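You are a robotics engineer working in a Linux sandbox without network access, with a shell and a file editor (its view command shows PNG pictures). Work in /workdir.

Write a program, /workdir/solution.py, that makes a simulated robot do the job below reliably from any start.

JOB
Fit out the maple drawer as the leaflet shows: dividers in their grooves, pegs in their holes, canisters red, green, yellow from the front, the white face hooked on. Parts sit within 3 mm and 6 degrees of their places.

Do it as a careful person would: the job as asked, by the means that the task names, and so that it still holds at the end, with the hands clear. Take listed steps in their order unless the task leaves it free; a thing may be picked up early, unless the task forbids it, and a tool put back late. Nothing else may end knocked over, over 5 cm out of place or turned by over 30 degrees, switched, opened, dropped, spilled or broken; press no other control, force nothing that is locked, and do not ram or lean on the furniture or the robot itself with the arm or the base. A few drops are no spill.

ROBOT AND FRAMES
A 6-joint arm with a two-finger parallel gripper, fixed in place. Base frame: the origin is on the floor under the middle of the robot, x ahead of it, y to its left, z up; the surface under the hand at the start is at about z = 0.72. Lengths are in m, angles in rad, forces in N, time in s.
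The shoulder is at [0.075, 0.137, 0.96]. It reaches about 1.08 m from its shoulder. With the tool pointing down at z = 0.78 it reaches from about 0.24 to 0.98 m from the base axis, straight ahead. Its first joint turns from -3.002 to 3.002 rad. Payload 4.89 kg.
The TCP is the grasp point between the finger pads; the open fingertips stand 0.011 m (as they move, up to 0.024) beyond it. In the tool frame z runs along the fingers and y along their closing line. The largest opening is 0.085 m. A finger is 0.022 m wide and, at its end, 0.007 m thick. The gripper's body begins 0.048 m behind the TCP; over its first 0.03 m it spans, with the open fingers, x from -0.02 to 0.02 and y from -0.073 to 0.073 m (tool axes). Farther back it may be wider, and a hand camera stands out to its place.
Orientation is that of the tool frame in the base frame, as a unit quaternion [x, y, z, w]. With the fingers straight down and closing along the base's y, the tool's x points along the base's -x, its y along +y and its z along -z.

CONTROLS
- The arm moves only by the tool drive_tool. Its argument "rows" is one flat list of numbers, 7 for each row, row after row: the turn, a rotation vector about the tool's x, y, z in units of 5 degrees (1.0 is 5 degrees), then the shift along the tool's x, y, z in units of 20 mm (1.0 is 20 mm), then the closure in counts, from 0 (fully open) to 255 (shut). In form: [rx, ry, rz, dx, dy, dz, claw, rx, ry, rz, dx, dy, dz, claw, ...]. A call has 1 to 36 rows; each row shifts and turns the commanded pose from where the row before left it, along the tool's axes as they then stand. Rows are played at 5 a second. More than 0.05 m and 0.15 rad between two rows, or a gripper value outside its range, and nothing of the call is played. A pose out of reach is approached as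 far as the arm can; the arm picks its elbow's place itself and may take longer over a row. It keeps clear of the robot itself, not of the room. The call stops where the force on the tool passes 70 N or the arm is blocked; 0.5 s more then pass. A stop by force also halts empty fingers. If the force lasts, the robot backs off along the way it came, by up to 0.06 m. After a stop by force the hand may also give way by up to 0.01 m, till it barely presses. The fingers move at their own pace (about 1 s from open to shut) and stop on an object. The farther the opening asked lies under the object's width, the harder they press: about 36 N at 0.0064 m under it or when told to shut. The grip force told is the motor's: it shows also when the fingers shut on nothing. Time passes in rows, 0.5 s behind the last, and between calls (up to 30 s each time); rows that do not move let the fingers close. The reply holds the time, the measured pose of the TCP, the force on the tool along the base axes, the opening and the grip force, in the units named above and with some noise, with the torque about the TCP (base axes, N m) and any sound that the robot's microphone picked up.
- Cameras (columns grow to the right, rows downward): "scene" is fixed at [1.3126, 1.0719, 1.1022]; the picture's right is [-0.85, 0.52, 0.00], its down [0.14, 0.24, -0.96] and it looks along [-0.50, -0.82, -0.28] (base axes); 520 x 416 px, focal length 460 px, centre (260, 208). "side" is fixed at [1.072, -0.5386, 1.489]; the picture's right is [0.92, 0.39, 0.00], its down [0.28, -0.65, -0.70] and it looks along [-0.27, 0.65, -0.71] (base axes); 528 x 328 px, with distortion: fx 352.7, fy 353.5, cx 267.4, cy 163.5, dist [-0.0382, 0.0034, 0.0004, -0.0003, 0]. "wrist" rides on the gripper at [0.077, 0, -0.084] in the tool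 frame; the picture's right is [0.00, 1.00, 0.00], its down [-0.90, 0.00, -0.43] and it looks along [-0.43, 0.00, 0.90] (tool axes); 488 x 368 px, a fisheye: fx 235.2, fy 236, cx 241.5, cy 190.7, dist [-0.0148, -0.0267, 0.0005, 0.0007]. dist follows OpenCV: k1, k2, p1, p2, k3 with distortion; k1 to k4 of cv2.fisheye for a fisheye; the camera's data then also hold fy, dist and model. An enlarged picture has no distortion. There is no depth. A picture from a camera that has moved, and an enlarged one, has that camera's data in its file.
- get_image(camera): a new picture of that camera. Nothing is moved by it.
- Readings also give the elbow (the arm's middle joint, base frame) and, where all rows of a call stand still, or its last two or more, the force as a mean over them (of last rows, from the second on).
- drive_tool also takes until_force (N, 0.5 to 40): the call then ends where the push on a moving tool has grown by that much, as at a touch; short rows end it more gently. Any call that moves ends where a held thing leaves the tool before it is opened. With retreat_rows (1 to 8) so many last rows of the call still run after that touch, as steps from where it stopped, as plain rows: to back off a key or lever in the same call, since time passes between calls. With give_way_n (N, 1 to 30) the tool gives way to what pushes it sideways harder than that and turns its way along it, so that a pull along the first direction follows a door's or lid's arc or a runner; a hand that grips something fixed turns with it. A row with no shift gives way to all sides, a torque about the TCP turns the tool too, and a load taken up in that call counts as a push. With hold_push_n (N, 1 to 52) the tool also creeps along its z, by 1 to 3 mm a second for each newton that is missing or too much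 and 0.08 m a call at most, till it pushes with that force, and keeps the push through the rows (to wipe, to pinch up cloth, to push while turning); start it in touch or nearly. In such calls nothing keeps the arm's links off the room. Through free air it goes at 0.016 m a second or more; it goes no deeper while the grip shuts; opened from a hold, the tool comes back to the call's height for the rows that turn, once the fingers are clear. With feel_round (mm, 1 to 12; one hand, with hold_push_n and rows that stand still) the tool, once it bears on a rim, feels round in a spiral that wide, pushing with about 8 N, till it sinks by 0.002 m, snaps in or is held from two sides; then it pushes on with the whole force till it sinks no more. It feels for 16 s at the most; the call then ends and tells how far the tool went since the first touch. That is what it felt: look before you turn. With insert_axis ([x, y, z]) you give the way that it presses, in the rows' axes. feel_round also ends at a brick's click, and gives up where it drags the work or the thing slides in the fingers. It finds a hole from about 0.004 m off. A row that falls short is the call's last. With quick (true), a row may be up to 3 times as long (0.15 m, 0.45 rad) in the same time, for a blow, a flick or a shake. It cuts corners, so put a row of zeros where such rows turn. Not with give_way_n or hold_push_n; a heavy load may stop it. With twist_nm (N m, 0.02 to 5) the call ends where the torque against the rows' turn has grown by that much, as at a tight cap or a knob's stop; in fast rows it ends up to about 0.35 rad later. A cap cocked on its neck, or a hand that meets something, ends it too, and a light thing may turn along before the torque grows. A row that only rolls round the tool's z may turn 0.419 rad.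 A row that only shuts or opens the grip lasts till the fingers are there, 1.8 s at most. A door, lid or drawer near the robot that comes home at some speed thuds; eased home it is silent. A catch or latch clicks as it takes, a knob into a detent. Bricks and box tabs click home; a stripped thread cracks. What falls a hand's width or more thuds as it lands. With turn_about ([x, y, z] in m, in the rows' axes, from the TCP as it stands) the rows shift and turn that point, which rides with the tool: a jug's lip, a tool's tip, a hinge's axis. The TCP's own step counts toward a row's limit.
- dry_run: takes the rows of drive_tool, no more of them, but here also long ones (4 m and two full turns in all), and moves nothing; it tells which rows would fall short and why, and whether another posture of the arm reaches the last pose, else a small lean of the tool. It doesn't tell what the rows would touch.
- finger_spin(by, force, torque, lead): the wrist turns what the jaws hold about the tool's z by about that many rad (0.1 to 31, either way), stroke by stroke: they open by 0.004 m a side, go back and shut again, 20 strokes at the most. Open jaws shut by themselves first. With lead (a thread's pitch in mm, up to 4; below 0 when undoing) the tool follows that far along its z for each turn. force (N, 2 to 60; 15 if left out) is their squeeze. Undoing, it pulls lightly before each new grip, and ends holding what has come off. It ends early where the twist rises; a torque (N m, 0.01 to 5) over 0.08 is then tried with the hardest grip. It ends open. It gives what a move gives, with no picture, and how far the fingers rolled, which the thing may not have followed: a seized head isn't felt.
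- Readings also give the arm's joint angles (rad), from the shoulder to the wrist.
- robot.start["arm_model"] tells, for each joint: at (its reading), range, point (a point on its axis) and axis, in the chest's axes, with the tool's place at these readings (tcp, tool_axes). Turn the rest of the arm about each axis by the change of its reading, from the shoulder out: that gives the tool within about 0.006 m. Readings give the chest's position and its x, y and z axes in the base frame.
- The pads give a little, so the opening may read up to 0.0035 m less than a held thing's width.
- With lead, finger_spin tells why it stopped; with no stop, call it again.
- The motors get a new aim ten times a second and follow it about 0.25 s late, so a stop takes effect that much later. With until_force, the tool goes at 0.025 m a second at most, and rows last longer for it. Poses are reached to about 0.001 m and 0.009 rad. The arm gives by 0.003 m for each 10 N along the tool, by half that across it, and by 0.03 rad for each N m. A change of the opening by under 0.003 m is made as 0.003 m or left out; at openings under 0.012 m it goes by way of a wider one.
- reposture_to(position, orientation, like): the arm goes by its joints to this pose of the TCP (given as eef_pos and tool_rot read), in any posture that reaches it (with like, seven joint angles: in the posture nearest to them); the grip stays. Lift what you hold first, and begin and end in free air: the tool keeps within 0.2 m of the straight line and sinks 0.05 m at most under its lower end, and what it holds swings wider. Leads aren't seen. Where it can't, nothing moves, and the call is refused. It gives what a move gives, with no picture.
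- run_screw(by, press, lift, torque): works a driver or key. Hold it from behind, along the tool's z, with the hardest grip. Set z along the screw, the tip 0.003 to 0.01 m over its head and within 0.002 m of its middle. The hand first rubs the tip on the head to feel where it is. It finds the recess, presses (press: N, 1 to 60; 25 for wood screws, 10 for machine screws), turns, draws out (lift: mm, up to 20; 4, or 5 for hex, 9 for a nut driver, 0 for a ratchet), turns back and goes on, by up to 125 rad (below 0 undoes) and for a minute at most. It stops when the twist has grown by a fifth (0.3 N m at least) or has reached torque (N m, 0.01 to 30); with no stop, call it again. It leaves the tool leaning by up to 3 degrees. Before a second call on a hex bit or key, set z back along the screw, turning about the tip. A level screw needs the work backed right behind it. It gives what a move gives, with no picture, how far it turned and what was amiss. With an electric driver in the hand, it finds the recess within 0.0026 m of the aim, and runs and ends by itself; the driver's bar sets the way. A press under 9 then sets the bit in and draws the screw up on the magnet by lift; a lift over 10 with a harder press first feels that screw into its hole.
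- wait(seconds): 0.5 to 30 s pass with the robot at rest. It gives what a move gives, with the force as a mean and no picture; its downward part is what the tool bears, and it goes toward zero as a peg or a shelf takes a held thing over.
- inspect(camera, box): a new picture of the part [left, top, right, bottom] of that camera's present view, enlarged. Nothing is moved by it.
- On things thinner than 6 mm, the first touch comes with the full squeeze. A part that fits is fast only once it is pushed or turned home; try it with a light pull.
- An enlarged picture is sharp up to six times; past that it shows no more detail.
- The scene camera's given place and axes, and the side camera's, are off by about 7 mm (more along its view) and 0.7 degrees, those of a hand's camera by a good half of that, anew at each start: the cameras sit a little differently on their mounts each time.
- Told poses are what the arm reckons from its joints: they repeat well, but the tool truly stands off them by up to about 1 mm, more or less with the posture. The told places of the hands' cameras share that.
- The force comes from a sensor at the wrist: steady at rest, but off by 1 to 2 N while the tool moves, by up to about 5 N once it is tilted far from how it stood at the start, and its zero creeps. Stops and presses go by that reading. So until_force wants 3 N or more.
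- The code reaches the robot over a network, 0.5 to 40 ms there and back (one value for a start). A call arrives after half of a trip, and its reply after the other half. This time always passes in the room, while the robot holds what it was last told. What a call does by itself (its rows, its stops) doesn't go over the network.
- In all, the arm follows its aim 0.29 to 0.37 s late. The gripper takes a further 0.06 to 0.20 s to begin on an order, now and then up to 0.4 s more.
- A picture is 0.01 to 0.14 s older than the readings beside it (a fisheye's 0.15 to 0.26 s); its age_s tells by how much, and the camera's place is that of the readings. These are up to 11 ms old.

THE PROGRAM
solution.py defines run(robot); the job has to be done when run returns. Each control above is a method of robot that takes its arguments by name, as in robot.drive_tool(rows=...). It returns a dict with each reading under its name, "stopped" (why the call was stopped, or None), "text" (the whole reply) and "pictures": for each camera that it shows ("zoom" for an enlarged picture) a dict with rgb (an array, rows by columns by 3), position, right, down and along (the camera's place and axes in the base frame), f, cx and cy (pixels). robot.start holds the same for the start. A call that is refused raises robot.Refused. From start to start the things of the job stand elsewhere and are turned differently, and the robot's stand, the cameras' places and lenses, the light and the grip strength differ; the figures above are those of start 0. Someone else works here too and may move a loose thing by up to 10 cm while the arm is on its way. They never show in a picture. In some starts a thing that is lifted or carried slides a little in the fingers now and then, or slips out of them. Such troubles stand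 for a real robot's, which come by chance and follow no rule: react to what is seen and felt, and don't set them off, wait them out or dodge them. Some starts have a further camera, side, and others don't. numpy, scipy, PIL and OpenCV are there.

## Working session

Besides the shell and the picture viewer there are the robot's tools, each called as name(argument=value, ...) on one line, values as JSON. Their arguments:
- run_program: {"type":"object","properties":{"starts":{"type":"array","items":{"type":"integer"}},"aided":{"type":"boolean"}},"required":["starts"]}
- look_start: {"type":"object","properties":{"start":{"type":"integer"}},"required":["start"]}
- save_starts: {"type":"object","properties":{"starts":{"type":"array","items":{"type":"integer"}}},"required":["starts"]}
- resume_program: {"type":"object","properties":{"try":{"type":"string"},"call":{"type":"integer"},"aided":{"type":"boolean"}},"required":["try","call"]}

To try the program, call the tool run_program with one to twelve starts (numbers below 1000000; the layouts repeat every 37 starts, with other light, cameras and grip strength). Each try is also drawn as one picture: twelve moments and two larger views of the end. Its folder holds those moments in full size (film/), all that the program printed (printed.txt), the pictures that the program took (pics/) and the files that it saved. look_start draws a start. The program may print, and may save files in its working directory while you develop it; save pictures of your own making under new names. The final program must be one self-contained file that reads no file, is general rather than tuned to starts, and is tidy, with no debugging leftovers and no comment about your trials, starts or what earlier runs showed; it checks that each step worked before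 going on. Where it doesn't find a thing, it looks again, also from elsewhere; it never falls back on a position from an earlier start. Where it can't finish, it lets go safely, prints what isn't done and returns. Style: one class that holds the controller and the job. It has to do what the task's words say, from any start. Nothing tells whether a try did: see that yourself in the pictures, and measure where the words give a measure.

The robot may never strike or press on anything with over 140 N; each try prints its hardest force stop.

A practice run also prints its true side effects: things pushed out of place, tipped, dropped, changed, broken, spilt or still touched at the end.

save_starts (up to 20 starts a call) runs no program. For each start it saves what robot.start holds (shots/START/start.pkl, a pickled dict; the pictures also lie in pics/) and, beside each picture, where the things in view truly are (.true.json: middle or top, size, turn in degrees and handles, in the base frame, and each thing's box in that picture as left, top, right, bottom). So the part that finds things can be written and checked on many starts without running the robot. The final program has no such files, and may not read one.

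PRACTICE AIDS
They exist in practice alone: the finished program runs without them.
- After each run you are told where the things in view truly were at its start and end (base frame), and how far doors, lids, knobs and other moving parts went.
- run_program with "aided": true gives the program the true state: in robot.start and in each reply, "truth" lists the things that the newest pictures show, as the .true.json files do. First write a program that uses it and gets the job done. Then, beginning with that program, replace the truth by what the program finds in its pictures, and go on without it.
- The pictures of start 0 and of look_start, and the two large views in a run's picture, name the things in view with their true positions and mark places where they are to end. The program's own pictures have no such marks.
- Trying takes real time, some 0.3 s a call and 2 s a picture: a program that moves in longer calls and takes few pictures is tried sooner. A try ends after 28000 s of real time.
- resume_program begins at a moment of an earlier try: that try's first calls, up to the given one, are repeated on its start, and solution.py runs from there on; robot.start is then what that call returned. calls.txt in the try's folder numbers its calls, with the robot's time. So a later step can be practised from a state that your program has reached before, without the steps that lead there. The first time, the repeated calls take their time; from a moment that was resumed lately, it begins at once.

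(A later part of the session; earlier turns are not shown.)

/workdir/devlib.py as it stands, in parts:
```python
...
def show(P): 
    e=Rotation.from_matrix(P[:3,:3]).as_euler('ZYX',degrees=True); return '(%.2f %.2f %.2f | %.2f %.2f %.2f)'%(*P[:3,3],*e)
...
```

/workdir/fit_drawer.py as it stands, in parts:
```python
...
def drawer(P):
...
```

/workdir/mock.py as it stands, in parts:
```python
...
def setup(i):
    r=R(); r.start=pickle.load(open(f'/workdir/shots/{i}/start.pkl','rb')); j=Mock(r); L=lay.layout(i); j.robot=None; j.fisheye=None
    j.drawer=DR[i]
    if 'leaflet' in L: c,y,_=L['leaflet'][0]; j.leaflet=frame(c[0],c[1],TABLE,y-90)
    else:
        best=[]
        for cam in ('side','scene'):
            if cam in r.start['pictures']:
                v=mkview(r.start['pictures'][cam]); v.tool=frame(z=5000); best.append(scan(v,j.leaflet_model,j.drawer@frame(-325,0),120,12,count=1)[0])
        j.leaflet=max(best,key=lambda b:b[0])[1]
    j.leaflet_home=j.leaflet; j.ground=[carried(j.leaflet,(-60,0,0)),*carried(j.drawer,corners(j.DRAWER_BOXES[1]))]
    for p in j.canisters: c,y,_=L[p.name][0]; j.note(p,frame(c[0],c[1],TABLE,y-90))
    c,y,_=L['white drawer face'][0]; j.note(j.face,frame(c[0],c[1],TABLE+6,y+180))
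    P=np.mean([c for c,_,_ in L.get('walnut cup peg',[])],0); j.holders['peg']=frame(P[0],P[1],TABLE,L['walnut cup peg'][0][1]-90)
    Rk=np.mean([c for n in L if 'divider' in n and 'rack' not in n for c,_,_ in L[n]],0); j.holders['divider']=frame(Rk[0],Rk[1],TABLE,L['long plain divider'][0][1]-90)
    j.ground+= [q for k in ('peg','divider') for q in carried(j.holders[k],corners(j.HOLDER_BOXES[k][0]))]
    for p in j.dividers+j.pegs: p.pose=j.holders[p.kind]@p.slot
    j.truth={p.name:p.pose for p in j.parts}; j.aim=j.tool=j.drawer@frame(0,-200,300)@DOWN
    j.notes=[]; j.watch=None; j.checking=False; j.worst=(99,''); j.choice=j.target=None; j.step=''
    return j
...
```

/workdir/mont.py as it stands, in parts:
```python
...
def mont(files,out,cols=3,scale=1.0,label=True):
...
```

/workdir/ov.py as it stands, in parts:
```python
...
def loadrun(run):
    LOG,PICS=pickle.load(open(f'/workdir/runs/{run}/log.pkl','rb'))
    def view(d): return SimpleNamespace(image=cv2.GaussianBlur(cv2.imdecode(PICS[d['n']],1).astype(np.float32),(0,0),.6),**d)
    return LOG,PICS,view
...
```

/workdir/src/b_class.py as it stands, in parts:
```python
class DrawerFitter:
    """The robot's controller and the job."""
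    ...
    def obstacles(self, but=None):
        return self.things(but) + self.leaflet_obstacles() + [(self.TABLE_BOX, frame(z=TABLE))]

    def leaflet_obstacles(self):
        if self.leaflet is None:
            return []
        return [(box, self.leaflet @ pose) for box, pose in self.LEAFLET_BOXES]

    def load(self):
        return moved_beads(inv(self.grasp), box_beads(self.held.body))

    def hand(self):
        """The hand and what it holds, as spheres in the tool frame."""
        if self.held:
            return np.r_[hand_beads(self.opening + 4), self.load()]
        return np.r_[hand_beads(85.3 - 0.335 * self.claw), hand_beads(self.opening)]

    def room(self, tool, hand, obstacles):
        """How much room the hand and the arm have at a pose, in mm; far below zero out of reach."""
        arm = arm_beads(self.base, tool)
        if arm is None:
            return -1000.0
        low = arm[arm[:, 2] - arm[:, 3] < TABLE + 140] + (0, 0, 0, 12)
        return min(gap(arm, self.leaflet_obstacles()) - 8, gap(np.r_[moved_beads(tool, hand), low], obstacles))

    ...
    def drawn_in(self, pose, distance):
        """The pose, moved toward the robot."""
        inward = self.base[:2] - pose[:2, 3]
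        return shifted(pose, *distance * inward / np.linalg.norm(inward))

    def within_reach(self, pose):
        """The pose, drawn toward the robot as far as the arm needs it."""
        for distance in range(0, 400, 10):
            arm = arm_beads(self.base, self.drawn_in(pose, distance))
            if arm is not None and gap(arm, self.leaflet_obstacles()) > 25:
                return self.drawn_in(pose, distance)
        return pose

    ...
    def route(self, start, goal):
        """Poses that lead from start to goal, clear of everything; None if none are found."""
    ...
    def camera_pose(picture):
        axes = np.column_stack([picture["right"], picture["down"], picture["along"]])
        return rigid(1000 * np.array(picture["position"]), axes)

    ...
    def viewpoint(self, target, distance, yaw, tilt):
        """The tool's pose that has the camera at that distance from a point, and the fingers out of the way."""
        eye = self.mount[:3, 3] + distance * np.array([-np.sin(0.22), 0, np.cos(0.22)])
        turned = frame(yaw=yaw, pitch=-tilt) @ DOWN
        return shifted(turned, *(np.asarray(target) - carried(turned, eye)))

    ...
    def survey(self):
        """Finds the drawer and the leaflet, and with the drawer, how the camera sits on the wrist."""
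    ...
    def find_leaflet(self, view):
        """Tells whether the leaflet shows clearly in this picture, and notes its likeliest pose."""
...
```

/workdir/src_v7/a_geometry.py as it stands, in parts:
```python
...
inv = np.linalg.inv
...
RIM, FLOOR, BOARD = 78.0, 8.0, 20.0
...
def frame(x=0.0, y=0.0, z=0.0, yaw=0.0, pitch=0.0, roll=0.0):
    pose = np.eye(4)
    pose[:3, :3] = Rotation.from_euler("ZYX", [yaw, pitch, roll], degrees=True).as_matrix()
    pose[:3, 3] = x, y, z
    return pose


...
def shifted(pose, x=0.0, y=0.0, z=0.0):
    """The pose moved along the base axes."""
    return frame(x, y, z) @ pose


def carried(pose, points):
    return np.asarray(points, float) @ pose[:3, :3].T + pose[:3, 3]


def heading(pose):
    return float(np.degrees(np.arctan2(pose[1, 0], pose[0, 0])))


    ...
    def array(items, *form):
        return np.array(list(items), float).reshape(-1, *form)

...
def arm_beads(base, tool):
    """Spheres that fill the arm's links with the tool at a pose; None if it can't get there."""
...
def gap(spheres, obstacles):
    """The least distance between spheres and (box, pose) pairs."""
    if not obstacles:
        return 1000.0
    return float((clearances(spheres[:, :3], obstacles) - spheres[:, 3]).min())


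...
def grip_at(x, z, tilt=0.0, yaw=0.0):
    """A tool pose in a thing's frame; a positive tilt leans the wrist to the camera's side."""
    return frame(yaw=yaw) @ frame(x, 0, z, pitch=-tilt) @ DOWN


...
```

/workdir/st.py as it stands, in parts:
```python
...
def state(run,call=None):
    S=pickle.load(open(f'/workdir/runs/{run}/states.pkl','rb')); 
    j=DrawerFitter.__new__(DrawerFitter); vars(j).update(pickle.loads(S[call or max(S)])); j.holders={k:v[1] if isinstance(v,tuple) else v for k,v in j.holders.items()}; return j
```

```bash
cd /workdir; awk '/> fit_part yellow/{f=1} f' runs/028_start32/dev.txt | grep -v '^    ' | cut -c1-170 | head -30; cat st.py; grep -v '^    ' runs/028_start36/dev.txt | head -22 | cut -c1-250; grep '^    ' runs/028_start36/dev.txt | head -14 | cut -c1-170
```

```text
> fit_part yellow canister t376
> take yellow canister t376
  #261 t381.4 22r [845.3 613.5 835.8] F [1.06, -0.41, -0.55] T [0.13, 0.15, 0.07] w72.6 
> check_place yellow canister t381
  = 1.968037255468459 q1.00 (-0.16 0.38 0.75|-1.31 -0.00 -0.00)
  #263 t382.5 2r [849.6 616.9 823.2] F [0.1, -0.1, -0.7] T [0.11, -0.03, 0.01] w72.6 
  #264 t384.3 6r until_force=5 [857.1 623.6 794.5] F [1.0, -0.6, -0.5] T [0.15, 0.1, 0.07] w72.6 
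  #265 t386.3 1r [857.5 623.5 794.9] F [1.14, -0.3, -0.35] T [0.17, 0.15, 0.1] w52.1 
  #266 t387.6 3r [857.3 623.3 810.5] F [0.97, -0.16, -1.06] T [0.06, 0.14, 0.03] w52.1 
  took cost 80 open 72 slant 30 grip (6.00 0.00 74.50|0.00 30.00 0.00) rest False
> put_in yellow canister t388
yellow canister: there is no clear way for the arm
> put_in yellow canister t388
yellow canister: there is no clear way for the arm
> put_in yellow canister t388
yellow canister: there is no clear way for the arm
> set_down yellow canister t388
yellow canister: there is no place to leave the yellow canister
> set_down yellow canister t388
yellow canister: there is no place to leave the yellow canister
> set_down yellow canister t388
yellow canister: there is no place to leave the yellow canister
> set_down yellow canister t388
yellow canister: there is no place to leave the yellow canister
> set_down yellow canister t388
there is no place to leave the yellow canister
  #267 t418.8 3r [857.3 623.3 810.5] F [0.89, -0.23, -1.05] T [0.08, 0.15, 0.05] w52.1 
Not done: yellow canister, white face
from devlib import *
exec(open('/workdir/src/b_class.py').read())
def state(run,call=None):
    S=pickle.load(open(f'/workdir/runs/{run}/states.pkl','rb')); 
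    j=DrawerFitter.__new__(DrawerFitter); vars(j).update(pickle.loads(S[call or max(S)])); j.holders={k:v[1] if isinstance(v,tuple) else v for k,v in j.holders.items()}; return j
> survey t0
  #1 t1.5 4r [ 440.8  225.7 1179.5] F [0.2, 0.9, -0.9] T [-0.12, 0.02, -0.02] w85.1 
  #2 t3.8 8r [ 640.   149.9 1259.3] F [-0.56, 1.07, 1.38] T [-0.26, -0.08, 0.05] w85.1 
  #6 t9.4 13r [817.7 267.  954. ] F [0.38, 0.74, 0.35] T [-0.12, -0.1, 0.03] w85.1 
  #8 t12.8 13r [860.8 226.5 927.9] F [-0.38, 1.01, 0.42] T [-0.22, -0.09, 0.05] w85.1 
  #10 t16.1 13r [817.2 192.  954.6] F [0.17, 0.63, -0.32] T [-0.15, 0.08, 0.01] w85.1 
> locate white face t16
  #12 t21.6 18r [ 738.6  531.  1023.1] F [0.01, 0.39, 0.11] T [-0.04, 0.1, -0.01] w85.1 
> locate peg 1 t22
  #15 t27.6 18r [ 670.5 -122.5 1017.8] F [-0.22, 0.1, -0.52] T [-0.07, -0.02, -0.02] w85.1 
> locate long notched divider t28
  #17 t29.9 7r [ 860.2 -120.7 1017.5] F [0.71, 0.81, 0.23] T [-0.18, 0.07, 0.02] w85.1 
  drawer (815.44 229.29 719.57|0.05 0.02 -0.02) lens (-0.19 -0.57 -0.92|-0.31 -0.06 -0.35) leaflet (470.55 220.52 720.38|1.30 0.00 0.00) mount (76.32 0.18 -84.18|89.93 -0.08 -25.46)
STATE 18
> fit_part long notched divider t30
> take long notched divider t30
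  #19 t32.5 8r [894.  -65.  813.4] F [0.23, 0.3, -0.22] T [-0.06, -0.01, 0.02] w20.4 
> check_place long notched divider t32
  = 1.1186878037784982 q0.73 (0.01 0.01 -0.16|0.00 -0.01 -0.00)
  #21 t33.8 2r [894.8 -64.8 797.4] F [1.0, 1.2, 0.6] T [-0.17, 0.13, 0.0] w20.4 
  #22 t35.9 7r until_force=5 [894.9 -64.8 766.3] F [-0.1, 1.5, 0.3] T [-0.22, -0.02, -0.01] w20.4 
  #23 t37.2 1r [894.9 -64.8 766.3] F [0.06, 0.85, 0.15] T [-0.12, 0.02, 0.01] w8.1 
    scan maple 3 [0.75, 0.5, 0.41] (811.25 230.00 720.00|-0.74 0.00 0.00)
    fit maple [3] q0.95 (812.52 230.18 717.73|-0.26 0.60 0.05) d (1.27 0.20 -2.27|0.48 0.60 0.05)
    scan white 5 [0.76, 0.71, 0.61] (469.96 221.51 720.00|1.23 0.00 0.00)
    fit white [5] q0.78 (469.24 217.43 720.16|1.11 -0.03 0.00) d (-0.81 -4.06 0.16|-0.13 -0.03 0.00)
    fit white [5] q0.78 (469.44 216.93 720.27|1.12 -0.06 0.01) d (0.19 -0.51 0.11|0.02 -0.02 0.00)
    fit white [5] q0.78 (469.21 216.73 720.12|1.12 -0.03 0.01) d (-0.69 5.23 0.12|0.49 -0.03 0.01)
    fit white [5] q0.78 (469.41 216.91 720.23|1.12 -0.05 0.01) d (0.20 0.18 0.11|0.01 -0.02 0.00)
    fit white [5] q0.58 (468.31 263.30 720.10|1.09 -0.03 -0.00) d (-0.42 -0.69 0.10|-0.73 -0.03 -0.00)
    fit white [5] q0.78 (469.40 216.96 720.22|1.12 -0.05 0.00) d (0.21 -1.36 0.11|0.03 -0.02 0.00)
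    scan maple 4 [0.75] (812.50 230.00 720.00|-0.26 0.00 0.00)
    fit maple [4] q0.97 (812.41 229.62 717.81|-0.26 0.60 -0.09) d (-0.08 -0.38 -2.19|0.00 0.60 -0.09)
    scan maple 7 [0.83] (813.75 227.50 720.00|-0.26 0.00 0.00)
    fit maple [7] q0.95 (814.28 228.23 718.66|-0.28 0.26 -0.48) d (0.53 0.73 -1.34|-0.02 0.26 -0.48)
    scan maple 9 [0.76] (813.75 230.00 720.00|-0.26 0.00 0.00)
```

```bash
cd /workdir && ls runs/027_start57/pics | grep png | tr '\n' ' ' | cut -c1-1500; echo; sed -n 245,285p runs/027_start57/calls.txt | tr '\n' ';'
```

```text
000_scene.png 000_side.png 000_wrist.png 003_zoom.png 004_zoom.png 006_zoom.png 008_zoom.png 011_zoom.png 013_zoom.png 016_zoom.png 017_zoom.png 020_zoom.png 022_zoom.png 024_zoom.png 034_zoom.png 037_zoom.png 039_zoom.png 041_zoom.png 044_zoom.png 046_zoom.png 048_zoom.png 051_zoom.png 054_zoom.png 061_zoom.png 071_zoom.png 077_zoom.png 078_zoom.png 086_zoom.png 088_zoom.png 095_zoom.png 101_zoom.png 102_zoom.png 109_zoom.png 111_zoom.png 118_zoom.png 124_zoom.png 125_zoom.png 133_zoom.png 135_zoom.png 142_zoom.png 148_zoom.png 149_zoom.png 160_zoom.png 162_zoom.png 169_zoom.png 175_zoom.png 176_zoom.png 190_zoom.png 192_zoom.png 199_zoom.png 200_zoom.png 202_zoom.png 203_zoom.png 208_zoom.png 210_zoom.png 217_zoom.png 218_zoom.png 220_zoom.png 221_zoom.png 226_zoom.png 229_zoom.png 235_zoom.png 236_zoom.png 238_zoom.png 239_zoom.png 245_zoom.png 247_zoom.png 253_zoom.png 254_zoom.png 256_zoom.png 257_zoom.png 263_zoom.png 265_zoom.png 271_zoom.png 272_zoom.png 275_zoom.png 276_zoom.png 281_zoom.png 283_zoom.png 290_zoom.png 291_zoom.png 293_zoom.png 294_zoom.png 299_zoom.png 301_zoom.png 310_zoom.png 312_zoom.png 314_zoom.png 316_zoom.png 318_zoom.png 321_zoom.png 323_zoom.png 325_zoom.png 327_zoom.png 329_zoom.png 331_zoom.png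 333_zoom.png 336_zoom.png 338_zoom.png 340_zoom.png 342_zoom.png 344_zoom.png 346_zoom.png 348_zoom.png 351_zoom.png 353_zoom.png 355_zoom.png 357_zoom.png 359_zoom.png 362_zoom.png 365_zoom.png 367_zoom.png 369_zoom.png 371_zoom.png 373_zoom.png 375

245 366.8 s inspect;246 369.9 s drive_tool;247 369.9 s inspect;248 370.9 s drive_tool;249 373.0 s drive_tool;250 374.2 s drive_tool;251 375.6 s drive_tool;252 379.9 s drive_tool;253 379.9 s inspect;254 380.0 s inspect;255 381.6 s drive_tool;256 381.7 s inspect;257 381.7 s inspect;258 383.4 s drive_tool;259 385.0 s drive_tool;260 386.5 s drive_tool;261 387.9 s drive_tool;262 387.9 s inspect;263 390.8 s drive_tool;264 390.8 s inspect;265 391.9 s drive_tool;266 394.0 s drive_tool;267 395.8 s drive_tool;268 397.1 s drive_tool;269 399.6 s drive_tool;270 400.9 s drive_tool;271 404.5 s drive_tool;272 404.5 s inspect;273 407.8 s drive_tool;274 407.8 s inspect;275 409.2 s drive_tool;276 409.3 s inspect;277 412.5 s drive_tool;278 412.5 s inspect;279 420.5 s drive_tool;280 420.5 s inspect;281 423.8 s drive_tool;282 423.8 s inspect;283 425.2 s drive_tool;284 425.2 s inspect;285 428.5 s drive_tool;
```

```bash
cd /workdir && export OMP_NUM_THREADS=1 OPENBLAS_NUM_THREADS=1; cat devlib.py | head -30; cat runs/027_start36/pics/006_zoom.json; cat > t27.py <<'P'
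from st import *
import json
def picview(run,name,tool_from=None):
    d=json.load(open(f'runs/{run}/pics/{name}.json')); rgb=cv2.imread(f'runs/{run}/pics/{name}.png')[:,:,::-1]
    told=DrawerFitter.camera_pose(d)
    return SimpleNamespace(image=cv2.GaussianBlur(rgb.astype(np.float32),(0,0),.6),focal=d['f'],centre=np.array([d['cx'],d['cy']])-.5,told=told,camera=told,tool=told@inv(tool_from),opening=85)
if __name__=='__main__':
    j=state('028_start36',18); v=picview('027_start36','006_zoom',j.mount)
    print(j.leaflet[:3,3]); j.leaflet=j.drawer@frame(-330,-10); print(j.find_leaflet(v), j.leaflet[:3,3],heading(j.leaflet))
    for p in j.parts: p.pose=None
    j.holders={}; j.claw=0; j.opening=85
    mid=carried(j.drawer,(0,0,RIM)); P=[j.within_reach(j.viewpoint(mid,d,y,t)) for d,y,t in ((250, 80, -6), (230, 0, -14), (250, -80, -6))]
    for p in P: a=arm_beads(j.base,p); print(p[:3,3], j.room(p,j.hand(),j.obstacles()), a is not None and gap(a,j.leaflet_obstacles()))
    print(j.route(P[1],P[2]) is not None)
    mont([cv2.imread(f'runs/027_start36/pics/{n}_zoom.png')[:,:,::-1].copy() for n in ('003','006','008','011')],'view/a.png',4)
P
python3 t27.py
```

```text
import pickle,json,time,sys,cv2,numpy as np
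exec(open('/workdir/src/a_geometry.py').read())
from mont import mont
np.set_printoptions(precision=2,suppress=True,linewidth=160)
MOUNT=rigid((77,0,-84),np.array([[0,1,0],[-.902,0,-.431],[-.431,0,.902]]).T)
def mkview(p,lens=np.eye(4),opening=85,mount=MOUNT):
    told=rigid(np.array(p['position'])*1000,np.column_stack([p['right'],p['down'],p['along']]))
    return SimpleNamespace(image=cv2.GaussianBlur(p['rgb'].astype(np.float32),(0,0),.6),focal=p['f'],centre=np.array([p['cx'],p['cy']])-.5,camera=told@lens,tool=told@inv(mount),opening=opening)
def show(P): 
    e=Rotation.from_matrix(P[:3,:3]).as_euler('ZYX',degrees=True); return '(%.2f %.2f %.2f | %.2f %.2f %.2f)'%(*P[:3,3],*e)
def draw(view,items,k=1.5,im=None):
    """items: (model,pose,blockers)"""
    if im is None: im=cv2.resize(np.clip(view.image,0,255).astype(np.uint8)[:,:,::-1].copy(),None,fx=k,fy=k,interpolation=cv2.INTER_CUBIC)
    for model,pose,bl in items:
        h=match(view,model,pose,.5,bl) if len(model.cloud)+len(model.borders) else None
        if h is None:
            for a,b in pixels(view,carried(inv(view.camera)@pose,model.marks)): cv2.line(im,tuple(int(z) for z in (a+.5)*k),tuple(int(z) for z in (b+.5)*k),(0,255,255),1,cv2.LINE_AA)
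            continue
        for a,b,c,s in zip(h.places,h.offsets,h.trust,h.scale): cv2.circle(im,tuple(int(round(z*8)) for z in (a+.5)*k-.5),9,(255,0,0) if c<.3 else (0,220,0) if abs(b)<max(1,.3*s) else (0,0,255),-1,cv2.LINE_AA,3)
    return im
{"position": [0.5832, 0.1501, 1.3581], "right": [-0.0019, 1.0, -0.0015], "down": [0.9724, 0.0022, 0.2333], "along": [0.2333, -0.0009, -0.9724], "f": 225.1, "cx": 180.2, "cy": 375.0, "age_s": 0.187}[470.55 220.52 720.38]
True [469.15 222.68 719.87] 1.1144114273814785
[822.3  267.04 954.21] 151.19429648853452 183.64698048619425
[855.49 223.72 927.35] 72.35984622530779 80.35984622530779
[821.94 191.52 954.21] 151.28655253454247 195.90466682918876
True
```

```bash
cd /workdir && export OMP_NUM_THREADS=1 OPENBLAS_NUM_THREADS=1; cat > t28.py <<'P'
from st import *
import json,glob
class Rep:
    Refused=KeyError
    def __init__(s,run,i):
        s.start=pickle.load(open(f'shots/{i}/start.pkl','rb')); s.pics=sorted(glob.glob(f'runs/{run}/pics/*zoom.png'))
    def inspect(s,**k):
        f=s.pics.pop(0); d=json.load(open(f[:-3]+'json')); d['rgb']=cv2.imread(f)[:,:,::-1]; print(f,d['position'],k); return {'pictures':{'zoom':d}}
r=Rep('027_start36',36); j=DrawerFitter(r)
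def play(rows,**o): j.tool=j.aim; print('drive',show(j.aim)); return True
j.play=play
rt=j.route
def route(a,b):
    print('route',show(a),show(b),j.room(a,j.hand(),j.obstacles()),j.room(b,j.hand(),j.obstacles()),j.leaflet is not None and show(j.leaflet)); return rt(a,b)
j.route=route
try: j.survey()
except Exception as e: print(repr(e))
P
python3 t28.py
```

```text
drive (440.90 225.60 1180.00 | 179.99 -0.01 -179.99)
route (440.90 225.60 1180.00 | 179.99 -0.01 -179.99) (640.00 150.00 1260.00 | 180.00 -12.00 180.00) 449.49283482121496 527.4424215932997 False
drive (640.00 150.00 1260.00 | -180.00 -12.00 -180.00)
runs/027_start36/pics/003_zoom.png [0.5833, 0.15, 1.3581] {'camera': 'wrist', 'box': [126, 93, 357, 279]}
runs/027_start36/pics/004_zoom.png [0.5832, 0.1501, 1.3581] {'camera': 'wrist', 'box': [200, 169, 342, 268]}
runs/027_start36/pics/006_zoom.png [0.5832, 0.1501, 1.3581] {'camera': 'wrist', 'box': [105, 49, 428, 160]}
route (640.00 150.00 1260.00 | -180.00 -12.00 -180.00) (818.26 267.70 954.64 | -100.26 -6.00 -180.00) 249.01085124044442 151.18918411498058 (469.27 222.45 720.19 | 1.12 0.00 0.00)
drive (818.26 267.70 954.64 | -100.26 -6.00 -180.00)
runs/027_start36/pics/008_zoom.png [0.8062, 0.2008, 1.0464] {'camera': 'wrist', 'box': [126, 0, 325, 271]}
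route (818.26 267.70 954.64 | -100.26 -6.00 -180.00) (860.91 226.83 927.79 | 179.74 -14.00 -180.00) 151.1891841149807 50.86644467590145 (469.27 222.45 720.19 | 1.12 0.00 0.00)
drive (860.91 226.83 927.79 | 179.74 -14.00 180.00)
runs/027_start36/pics/011_zoom.png [0.808, 0.227, 1.0277] {'camera': 'wrist', 'box': [100, 56, 388, 249]}
route (860.91 226.83 927.79 | 179.74 -14.00 180.00) (817.56 192.18 954.64 | 99.74 -6.00 180.00) 50.8664446759002 151.29180061429716 (469.27 222.45 720.19 | 1.12 0.00 0.00)
drive (817.56 192.18 954.64 | 99.74 -6.00 180.00)
IndexError('pop from empty list')
```

View /workdir/view/a.png

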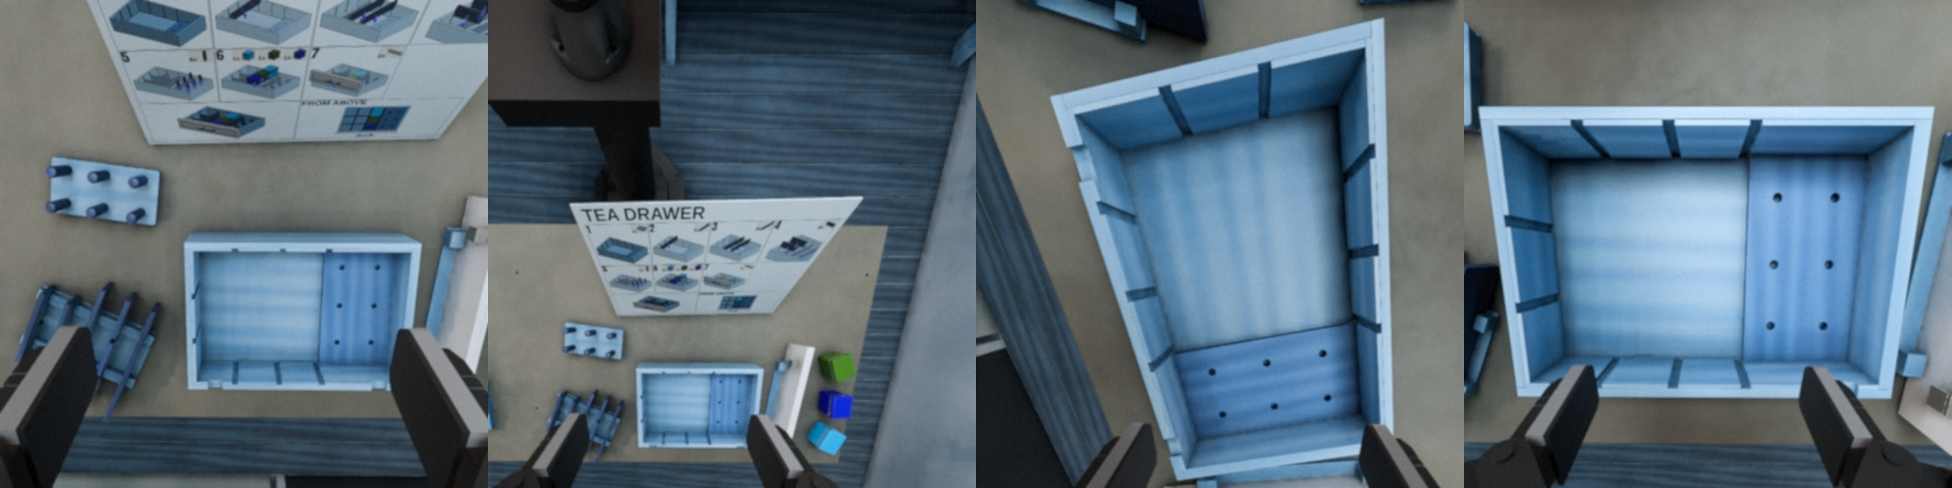

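```bash
cd /workdir && export OMP_NUM_THREADS=1 OPENBLAS_NUM_THREADS=1; cat > t29.py <<'P'
from t27 import *
j=state('028_start36',18)
for run,n in (('027_start36','011_zoom'),):
    T=picview(run,n,j.mount).tool; print(show(T),[arm_beads(j.base,j.drawn_in(T,d)) is not None for d in (0,.5,1,2,3,5)])
T=frame(860.91,226.83,927.79,179.74,-14,180); print([arm_beads(j.base,j.drawn_in(T,d)) is not None for d in (-3,-2,-1,-.5,0)])
j=state('028_start32'); from ov import loadrun
LOG,PICS,view=loadrun('028_start32'); T=LOG[-1]['views'][0]['tool'].copy(); P=LOG[-1]['out']@grip_at(6,74.5,-30)
for P in (LOG[-1]['out']@frame(yaw=y)@grip_at(6,74.5,-30) for y in (0,180)):
    P=shifted(P,z=16); print(show(P),[arm_beads(j.base,j.drawn_in(P,d)) is not None for d in (0,.5,1,2,3,5)])
P
python3 t29.py; cat > solution.py <<'P'
def run(robot):
    print(robot.start['text'][:900]); print([(t['name'],t['centre'],t['tilt']) for t in robot.start.get('truth',[]) if 'canister' in t['name']])
    r=robot.get_image(camera='scene'); r=robot.get_image(camera='wrist')
    print([(t['name'],t['centre'],t['tilt']) for t in r.get('truth',[]) if 'canister' in t['name']])
P
```

```text
(861.63 226.19 927.53 | 179.79 -14.03 -179.71) [False, False, True, True, True, True]
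[False, False, False, False, True]
(857.49 623.32 810.76 | 39.97 -30.00 -180.00) [False, False, False, False, False, False]
(866.69 631.03 810.76 | -140.03 -30.00 180.00) [False, False, False, False, False, False]
```

resume_program(try="027_start57", call=269, aided=true)

```text
start 57: the program ran to its end; ended at 400 s after 2 calls; force stops 0; side effects: td tin0 on the floor; picture: runs/029_start57/film.png
truly, at the start (base frame, m): long notched divider middle [0.893, -0.133, 0.748], turned 87.0 degrees; long plain divider middle [0.895, -0.094, 0.748], turned 87.0 degrees; long plain divider middle [0.891, -0.173, 0.748], turned 87.0 degrees; short notched divider middle [0.888, -0.253, 0.748], turned 87.0 degrees; short notched divider middle [0.889, -0.213, 0.748], turned 87.0 degrees; walnut cup peg middle [0.738, -0.139, 0.759], turned 109.0 degrees; walnut cup peg middle [0.693, -0.155, 0.759], turned 109.0 degrees; walnut cup peg middle [0.721, -0.087, 0.759], turned 109.0 degrees; walnut cup peg middle [0.675, -0.103, 0.759], turned 109.0 degrees; walnut cup peg middle [0.703, -0.035, 0.759], turned 109.0 degrees; walnut cup peg middle [0.657, -0.051, 0.759], turned 109.0 degrees; red canister middle [0.815, 0.565, 0.754], turned 90.0 degrees; green canister middle [0.69, 0.557, 0.754], turned 40.0 degrees; yellow canister middle [0.913, 0.568, 0.754], turned 109.0 degrees; white drawer face middle [0.82, 0.411, 0.771], turned -174.0 degrees; peg block middle [0.698, -0.095, 0.728], turned 109.0 degrees
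truly, at the end (base frame, m): long notched divider middle [0.813, 0.086, 0.75], turned 90.0 degrees; long plain divider middle [0.814, 0.152, 0.75], turned 90.0 degrees; long plain divider middle [0.815, 0.215, 0.75], turned 90.0 degrees; short notched divider middle [0.847, 0.086, 0.75], turned -180.0 degrees; short notched divider middle [0.78, 0.086, 0.751], turned 180.0 degrees; walnut cup peg middle [0.753, 0.302, 0.763], turned 120.0 degrees; walnut cup peg middle [0.815, 0.247, 0.763], turned 120.0 degrees; walnut cup peg middle [0.753, 0.248, 0.763], turned 120.0 degrees; walnut cup peg middle [0.877, 0.301, 0.763], turned 120.0 degrees; walnut cup peg middle [0.815, 0.302, 0.763], turned 120.0 degrees; walnut cup peg middle [0.876, 0.247, 0.763], turned 120.0 degrees; red canister middle [0.785, 0.655, 0.746], turned 90.0 degrees; green canister middle [0.69, 0.557, 0.754], turned 40.0 degrees; yellow canister middle [0.913, 0.568, 0.754], turned 109.0 degrees; white drawer face middle [0.82, 0.411, 0.771], turned -174.0 degrees; drawer front rest middle [0.82, 0.407, 0.733], turned 96.0 degrees
time: 399.6
eef_pos: [0.8505, 0.3204, 0.926]
tool_rot: [-0.001, 0.996, 0.003, 0.087]
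contact_force: [0.3, 1.3, -0.7]
torque: [-0.16, 0.01, 0.0]
gripper_width: 0.0224
grip_force: 1.4
joint angles: [0.237, 0.86, 0.0, 0.941, 1.972, 1.604, 0.232]
elbow: [0.372, 0.0831, 1.2369]
joints allow a turn about the tool's z of: [2.793, -3.142]
chest position: [0.0001, 0.0001, 0.96]
chest axes: [[1.0, 0.0003, 0.0001], [-0.0003, 1.0, -0.0001], [-0.0001, 0.0001, 1.0]]
stopped in row 10: the held thing left the tool; the commanded pose is now the measured one
[('red canister', [0.786, 0.652, 0.747], 76), ('green canister', [0.69, 0.557, 0.754], 0), ('yellow canister', [0.913, 0.568, 0.754], 0)]
[('red canister', [0.785, 0.655, 0.746], 73), ('green canister', [0.69, 0.557, 0.754], 0), ('yellow canister', [0.913, 0.568, 0.754], 0)]
```

```bash
cd /workdir && awk '/> fit_part second plain/{f=1} /> fit_part back short/{f=0} f' runs/028_start62/dev.txt | grep -v '^    ' | sed 's/ T \[[^]]*\]//; s/\.00//g' | cut -c1-175 | head -90
```

```text
> fit_part second plain divider t122
> take second plain divider t122
  #83 t124.7 11r [ 820.1 -225.2  811.2] F [0.54, -0.06, 0.63] w19.8 
> check_place second plain divider t125
  = 0.557148067956053 q0.85 (-0.02 -0.07 0.02|-0.03 0 0)
  #85 t125.9 2r [ 820.2 -225.3  796.6] F [0.4, 0.1, -0.3] w19.8 
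  #86 t128.0 7r until_force=5 [ 820.3 -225.4  765.6] F [0.1, -0.7, 0.1] w19.8 
  #87 t129.2 1r [ 820.3 -225.4  765.7] F [0.41, -0.56, 0.46] w8.0 
  #88 t130.7 4r [ 820.5 -225.4  800.4] F [0.22, 0.1, -0.77] w8.0 
  took cost 0 open 20 slant 0 grip (0 0 41|0 0 0) rest False
> put_in second plain divider t131
> level second plain divider t131
  #89 t133.0 8r [765.2 -25.5 862.7] F [0.42, 0.1, -0.27] w8.0 
  #91 t133.9 1r [764.9 -25.6 854.8] F [0.7, -0.1, 0.0] w8.0 
  #92 t137.3 14r hold_push_n=13 [765.5 -25.9 837.5] F [-2.4, 0.22, 9.51] w8.0 
  #93 t138.6 3r [765.5 -26.  851.1] F [0.42, 0.12, -0.54] w8.0 
  grasp (-0.78 -0.03 40.63|0 -0.11 0) drawer (766.10 130.13 719.45|0.06 0 0.03) True held (766.20 -26.05 810.47|-0 0.11 -0.11)
  #94 t141.1 9r [730.7 166.4 852.6] F [0.76, -0.4, -0.01] w8.0 
> sight second plain divider t141
  grasp (-0.48 0.01 40.63|0 -0.11 -0) drawer (766.51 130.33 719.45|0.15 0 0.03) None held (731.64 166.94 811.67|-0.01 0.17 0.39)
  #97 t142.7 4r [765.8 166.7 844.4] F [0.24, -0.95, -0.24] w8.0 
  #98 t144.3 5r [765.9 166.8 835.6] F [0.13, -0.23, 0.44] w8.0 
  #99 t146.1 16r until_force=14 [765.  166.9 821.6] F [-0.1, -0.3, 0.6] w8.0 stopped in row 6: the force on the tool changed by as much as was aske
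  #100 t147.9 6r [766.8 166.1 862.1] F [0.12, 0.14, -0.26] w8.0 
> level second plain divider t148
  #101 t150.2 8r [766.9 -25.8 863.3] F [0.6, -0.98, -0.71] w8.0 
  #103 t151.1 1r [766.1 -24.9 856.1] F [0.6, -0.5, -0.2] w8.0 
  #104 t154.6 14r hold_push_n=13 [766.6 -25.7 836.2] F [0.22, -0.08, 6.86] w8.0 
  #105 t155.8 3r [766.3 -25.6 850.5] F [0.19, -0.71, -0.03] w8.0 
  grasp (-0.48 0.01 39.33|0 -0.23 -0) drawer (765.93 130.42 719.45|0.11 0 0.03) True held (766.78 -25.53 811.17|0.34 -0 0.11)
  #106 t158.3 9r [732.  167.4 851.4] F [0.52, -0.36, -0.03] w8.0 
> sight second plain divider t158
  grasp (-0.36 -0.05 39.33|0 -0.23 -0) drawer (766.58 130.51 719.45|0.13 0 0.03) None held (732.91 167.72 811.92|0.26 0.03 0.09)
  #109 t159.9 4r [766.7 166.6 843.2] F [0.42, -0.35, -0.48] w8.0 
  #110 t161.6 5r [766.4 166.7 834.4] F [-1.04, -0.69, 1.42] w8.0 
  #111 t163.2 16r until_force=14 [765.6 166.7 819.2] F [0.7, -0.2, 1.1] w8.0 stopped in row 6: the force on the tool changed by as much as was aske
  #112 t165.1 6r [767.4 166.7 860.9] F [0.04, -0.61, -0.76] w8.0 
> level second plain divider t165
  #113 t167.2 7r [766.8 -25.6 862. ] F [-0.07, -0.83, -0.04] w8.0 
  #115 t168.1 1r [765.1 -25.7 855.3] F [0.1, -0.4, -0.3] w8.0 
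  #116 t171.5 14r hold_push_n=13 [766.1 -25.9 834.5] F [0.44, -0.05, 6.86] w8.0 
  #117 t172.8 3r [766.1 -25.7 848.8] F [-0.13, -0.33, -0.84] w8.0 
  grasp (-0.36 -0.05 37.63|0 0.23 0) drawer (766.18 130.31 719.45|0.01 0 0.03) True held (766.46 -25.50 811.17|-0.12 0 0.23)
  #118 t175.3 9r [731.1 167.  849.1] F [0.8, -0.15, -0.34] w8.0 
> sight second plain divider t175
  grasp (-0.35 -0.01 37.63|0 0.23 -0) drawer (766.53 130.46 719.45|0.15 0 0.03) None held (731.92 167.29 811.43|-0.10 -0.06 0.23)
  #121 t176.9 4r [766.2 167.  841.2] F [-0.12, -0.76, -0.02] w8.0 
  #122 t178.5 5r [766.1 166.8 832.6] F [-0.61, -0.97, 0.34] w8.0 
  #123 t180.2 16r until_force=14 [765.5 166.5 818.3] F [0.0, -0.1, -1.4] w8.0 stopped in row 6: the force on the tool changed by as much as was aske
  #124 t182.1 6r [766.8 166.9 859.3] F [0.02, -0.39, -0.08] w8.0 
> level second plain divider t182
  #125 t184.2 7r [765.7 -25.7 860.1] F [0.25, -1.03, -0.27] w8.0 
  #127 t185.1 1r [765.6 -25.6 852.5] F [0.5, -0.4, -0.6] w8.0 
  #128 t188.6 14r hold_push_n=13 [765.8 -25.6 833. ] F [0.25, -0.35, 7.35] w8.0 
  #129 t189.8 3r [765.6 -25.8 847.4] F [0.2, 0.1, -0.35] w8.0 
  grasp (-0.35 -0.01 36.13|0 0.46 0) drawer (765.93 130.27 719.45|0.09 0 0.03) True held (766.24 -25.86 811.28|-0.23 -0.46 -0.11)
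  #130 t192.3 9r [730.8 167.3 848.2] F [0.24, -0.13, -0.19] w8.0 
> sight second plain divider t192
  grasp (-4 -0.43 36.13|0.01 0.46 0) drawer (766.21 130.63 719.45|0.19 0 0.03) None held (735.23 167.87 812.19|-0.25 -0.11 0.17)
  #133 t193.9 4r [762.1 166.8 841.7] F [-1.04, -0.04, 3.2] w8.0 
  #134 t195.6 5r [763.1 166.7 831.1] F [2.32, 0.84, 3.96] w8.0 
  #135 t197.6 16r until_force=14 [763.3 166.2 807.2] F [0.5, 0.0, 1.2] w8.0 stopped in row 8: the force on the tool changed by as much as was aske
  #136 t199.7 7r [760.8 166.8 856.7] F [0.4, -0.09, -0.69] w8.0 
> level second plain divider t200
  #137 t202.2 9r [762.7 -26.9 859.8] F [-0.23, -0.09, 3.72] w8.0 
  #139 t203.1 1r [762.1 -27.1 852.5] F [-0.7, 0.4, 3.9] w8.0 
  #140 t206.6 14r hold_push_n=13 [762.1 -27.2 841.9] F [-1.04, 0.68, 8.78] w8.0 
  #141 t207.8 3r [761.3 -26.  856.1] F [-0.19, -0.38, -0.17] w8.0 
  grasp (-4 -0.43 36.13|0.01 0.46 0) drawer (765.56 130.12 719.45|0.14 0 0.03) False held (764.87 -25.44 819.93|-0.24 0.69 0.23)
second plain divider: the second plain divider did not go in
> set_down second plain divider t208
  #142 t209.8 6r [771.8 -92.7 776. ] F [0.41, -0.43, -0.25] w8.0 
  #143 t211.6 8r until_force=4 [772.4 -92.7 764. ] F [1.0, 0.0, 0.5] w8.0 stopped in row 7: the force on the tool changed by as much as was aske
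> let_go second plain divider t212
  #144 t212.9 1r [772.4 -92.7 764. ] F [0.91, 0.13, 0.61] w24.0 
  #145 t214.3 4r [772.  -92.6 810.2] F [0.18, -0.07, -0.03] w24.0 
  left (776.42 -92.74 720|-0.24 0 0)
> take second plain divider t214
  #146 t215.7 3r [776.5 -92.7 806.9] F [0.54, -0.27, -0.14] w19.8 
> check_place second plain divider t216
  = 3.5177333026907274 q0.77 (0.78 0.03 0.01|-0.03 0 0)
  #148 t216.9 2r [773.2 -91.9 791.1] F [0.4, -0.3, -0.5] w19.8 
  #149 t219.0 7r until_force=5 [772.9 -91.9 760.5] F [0.0, -0.1, 0.1] w19.8 
  #150 t220.2 1r [772.9 -91.9 760.5] F [-0.19, -0.52, 0.2] w8.0 
  #151 t221.7 4r [772.8 -91.8 795.7] F [0.31, -0.47, -0.18] w8.0 
  took cost 0 open 20 slant 0 grip (0 0 41|0 0 0) rest False
> put_in second plain divider t222
> level second plain divider t222
  #152 t223.3 5r [766.2 -25.6 862.7] F [-0.01, 0.35, 0.01] w8.0 
  #154 t224.3 1r [766.  -25.9 855. ] F [0.3, 0.2, -0.1] w8.0 
```

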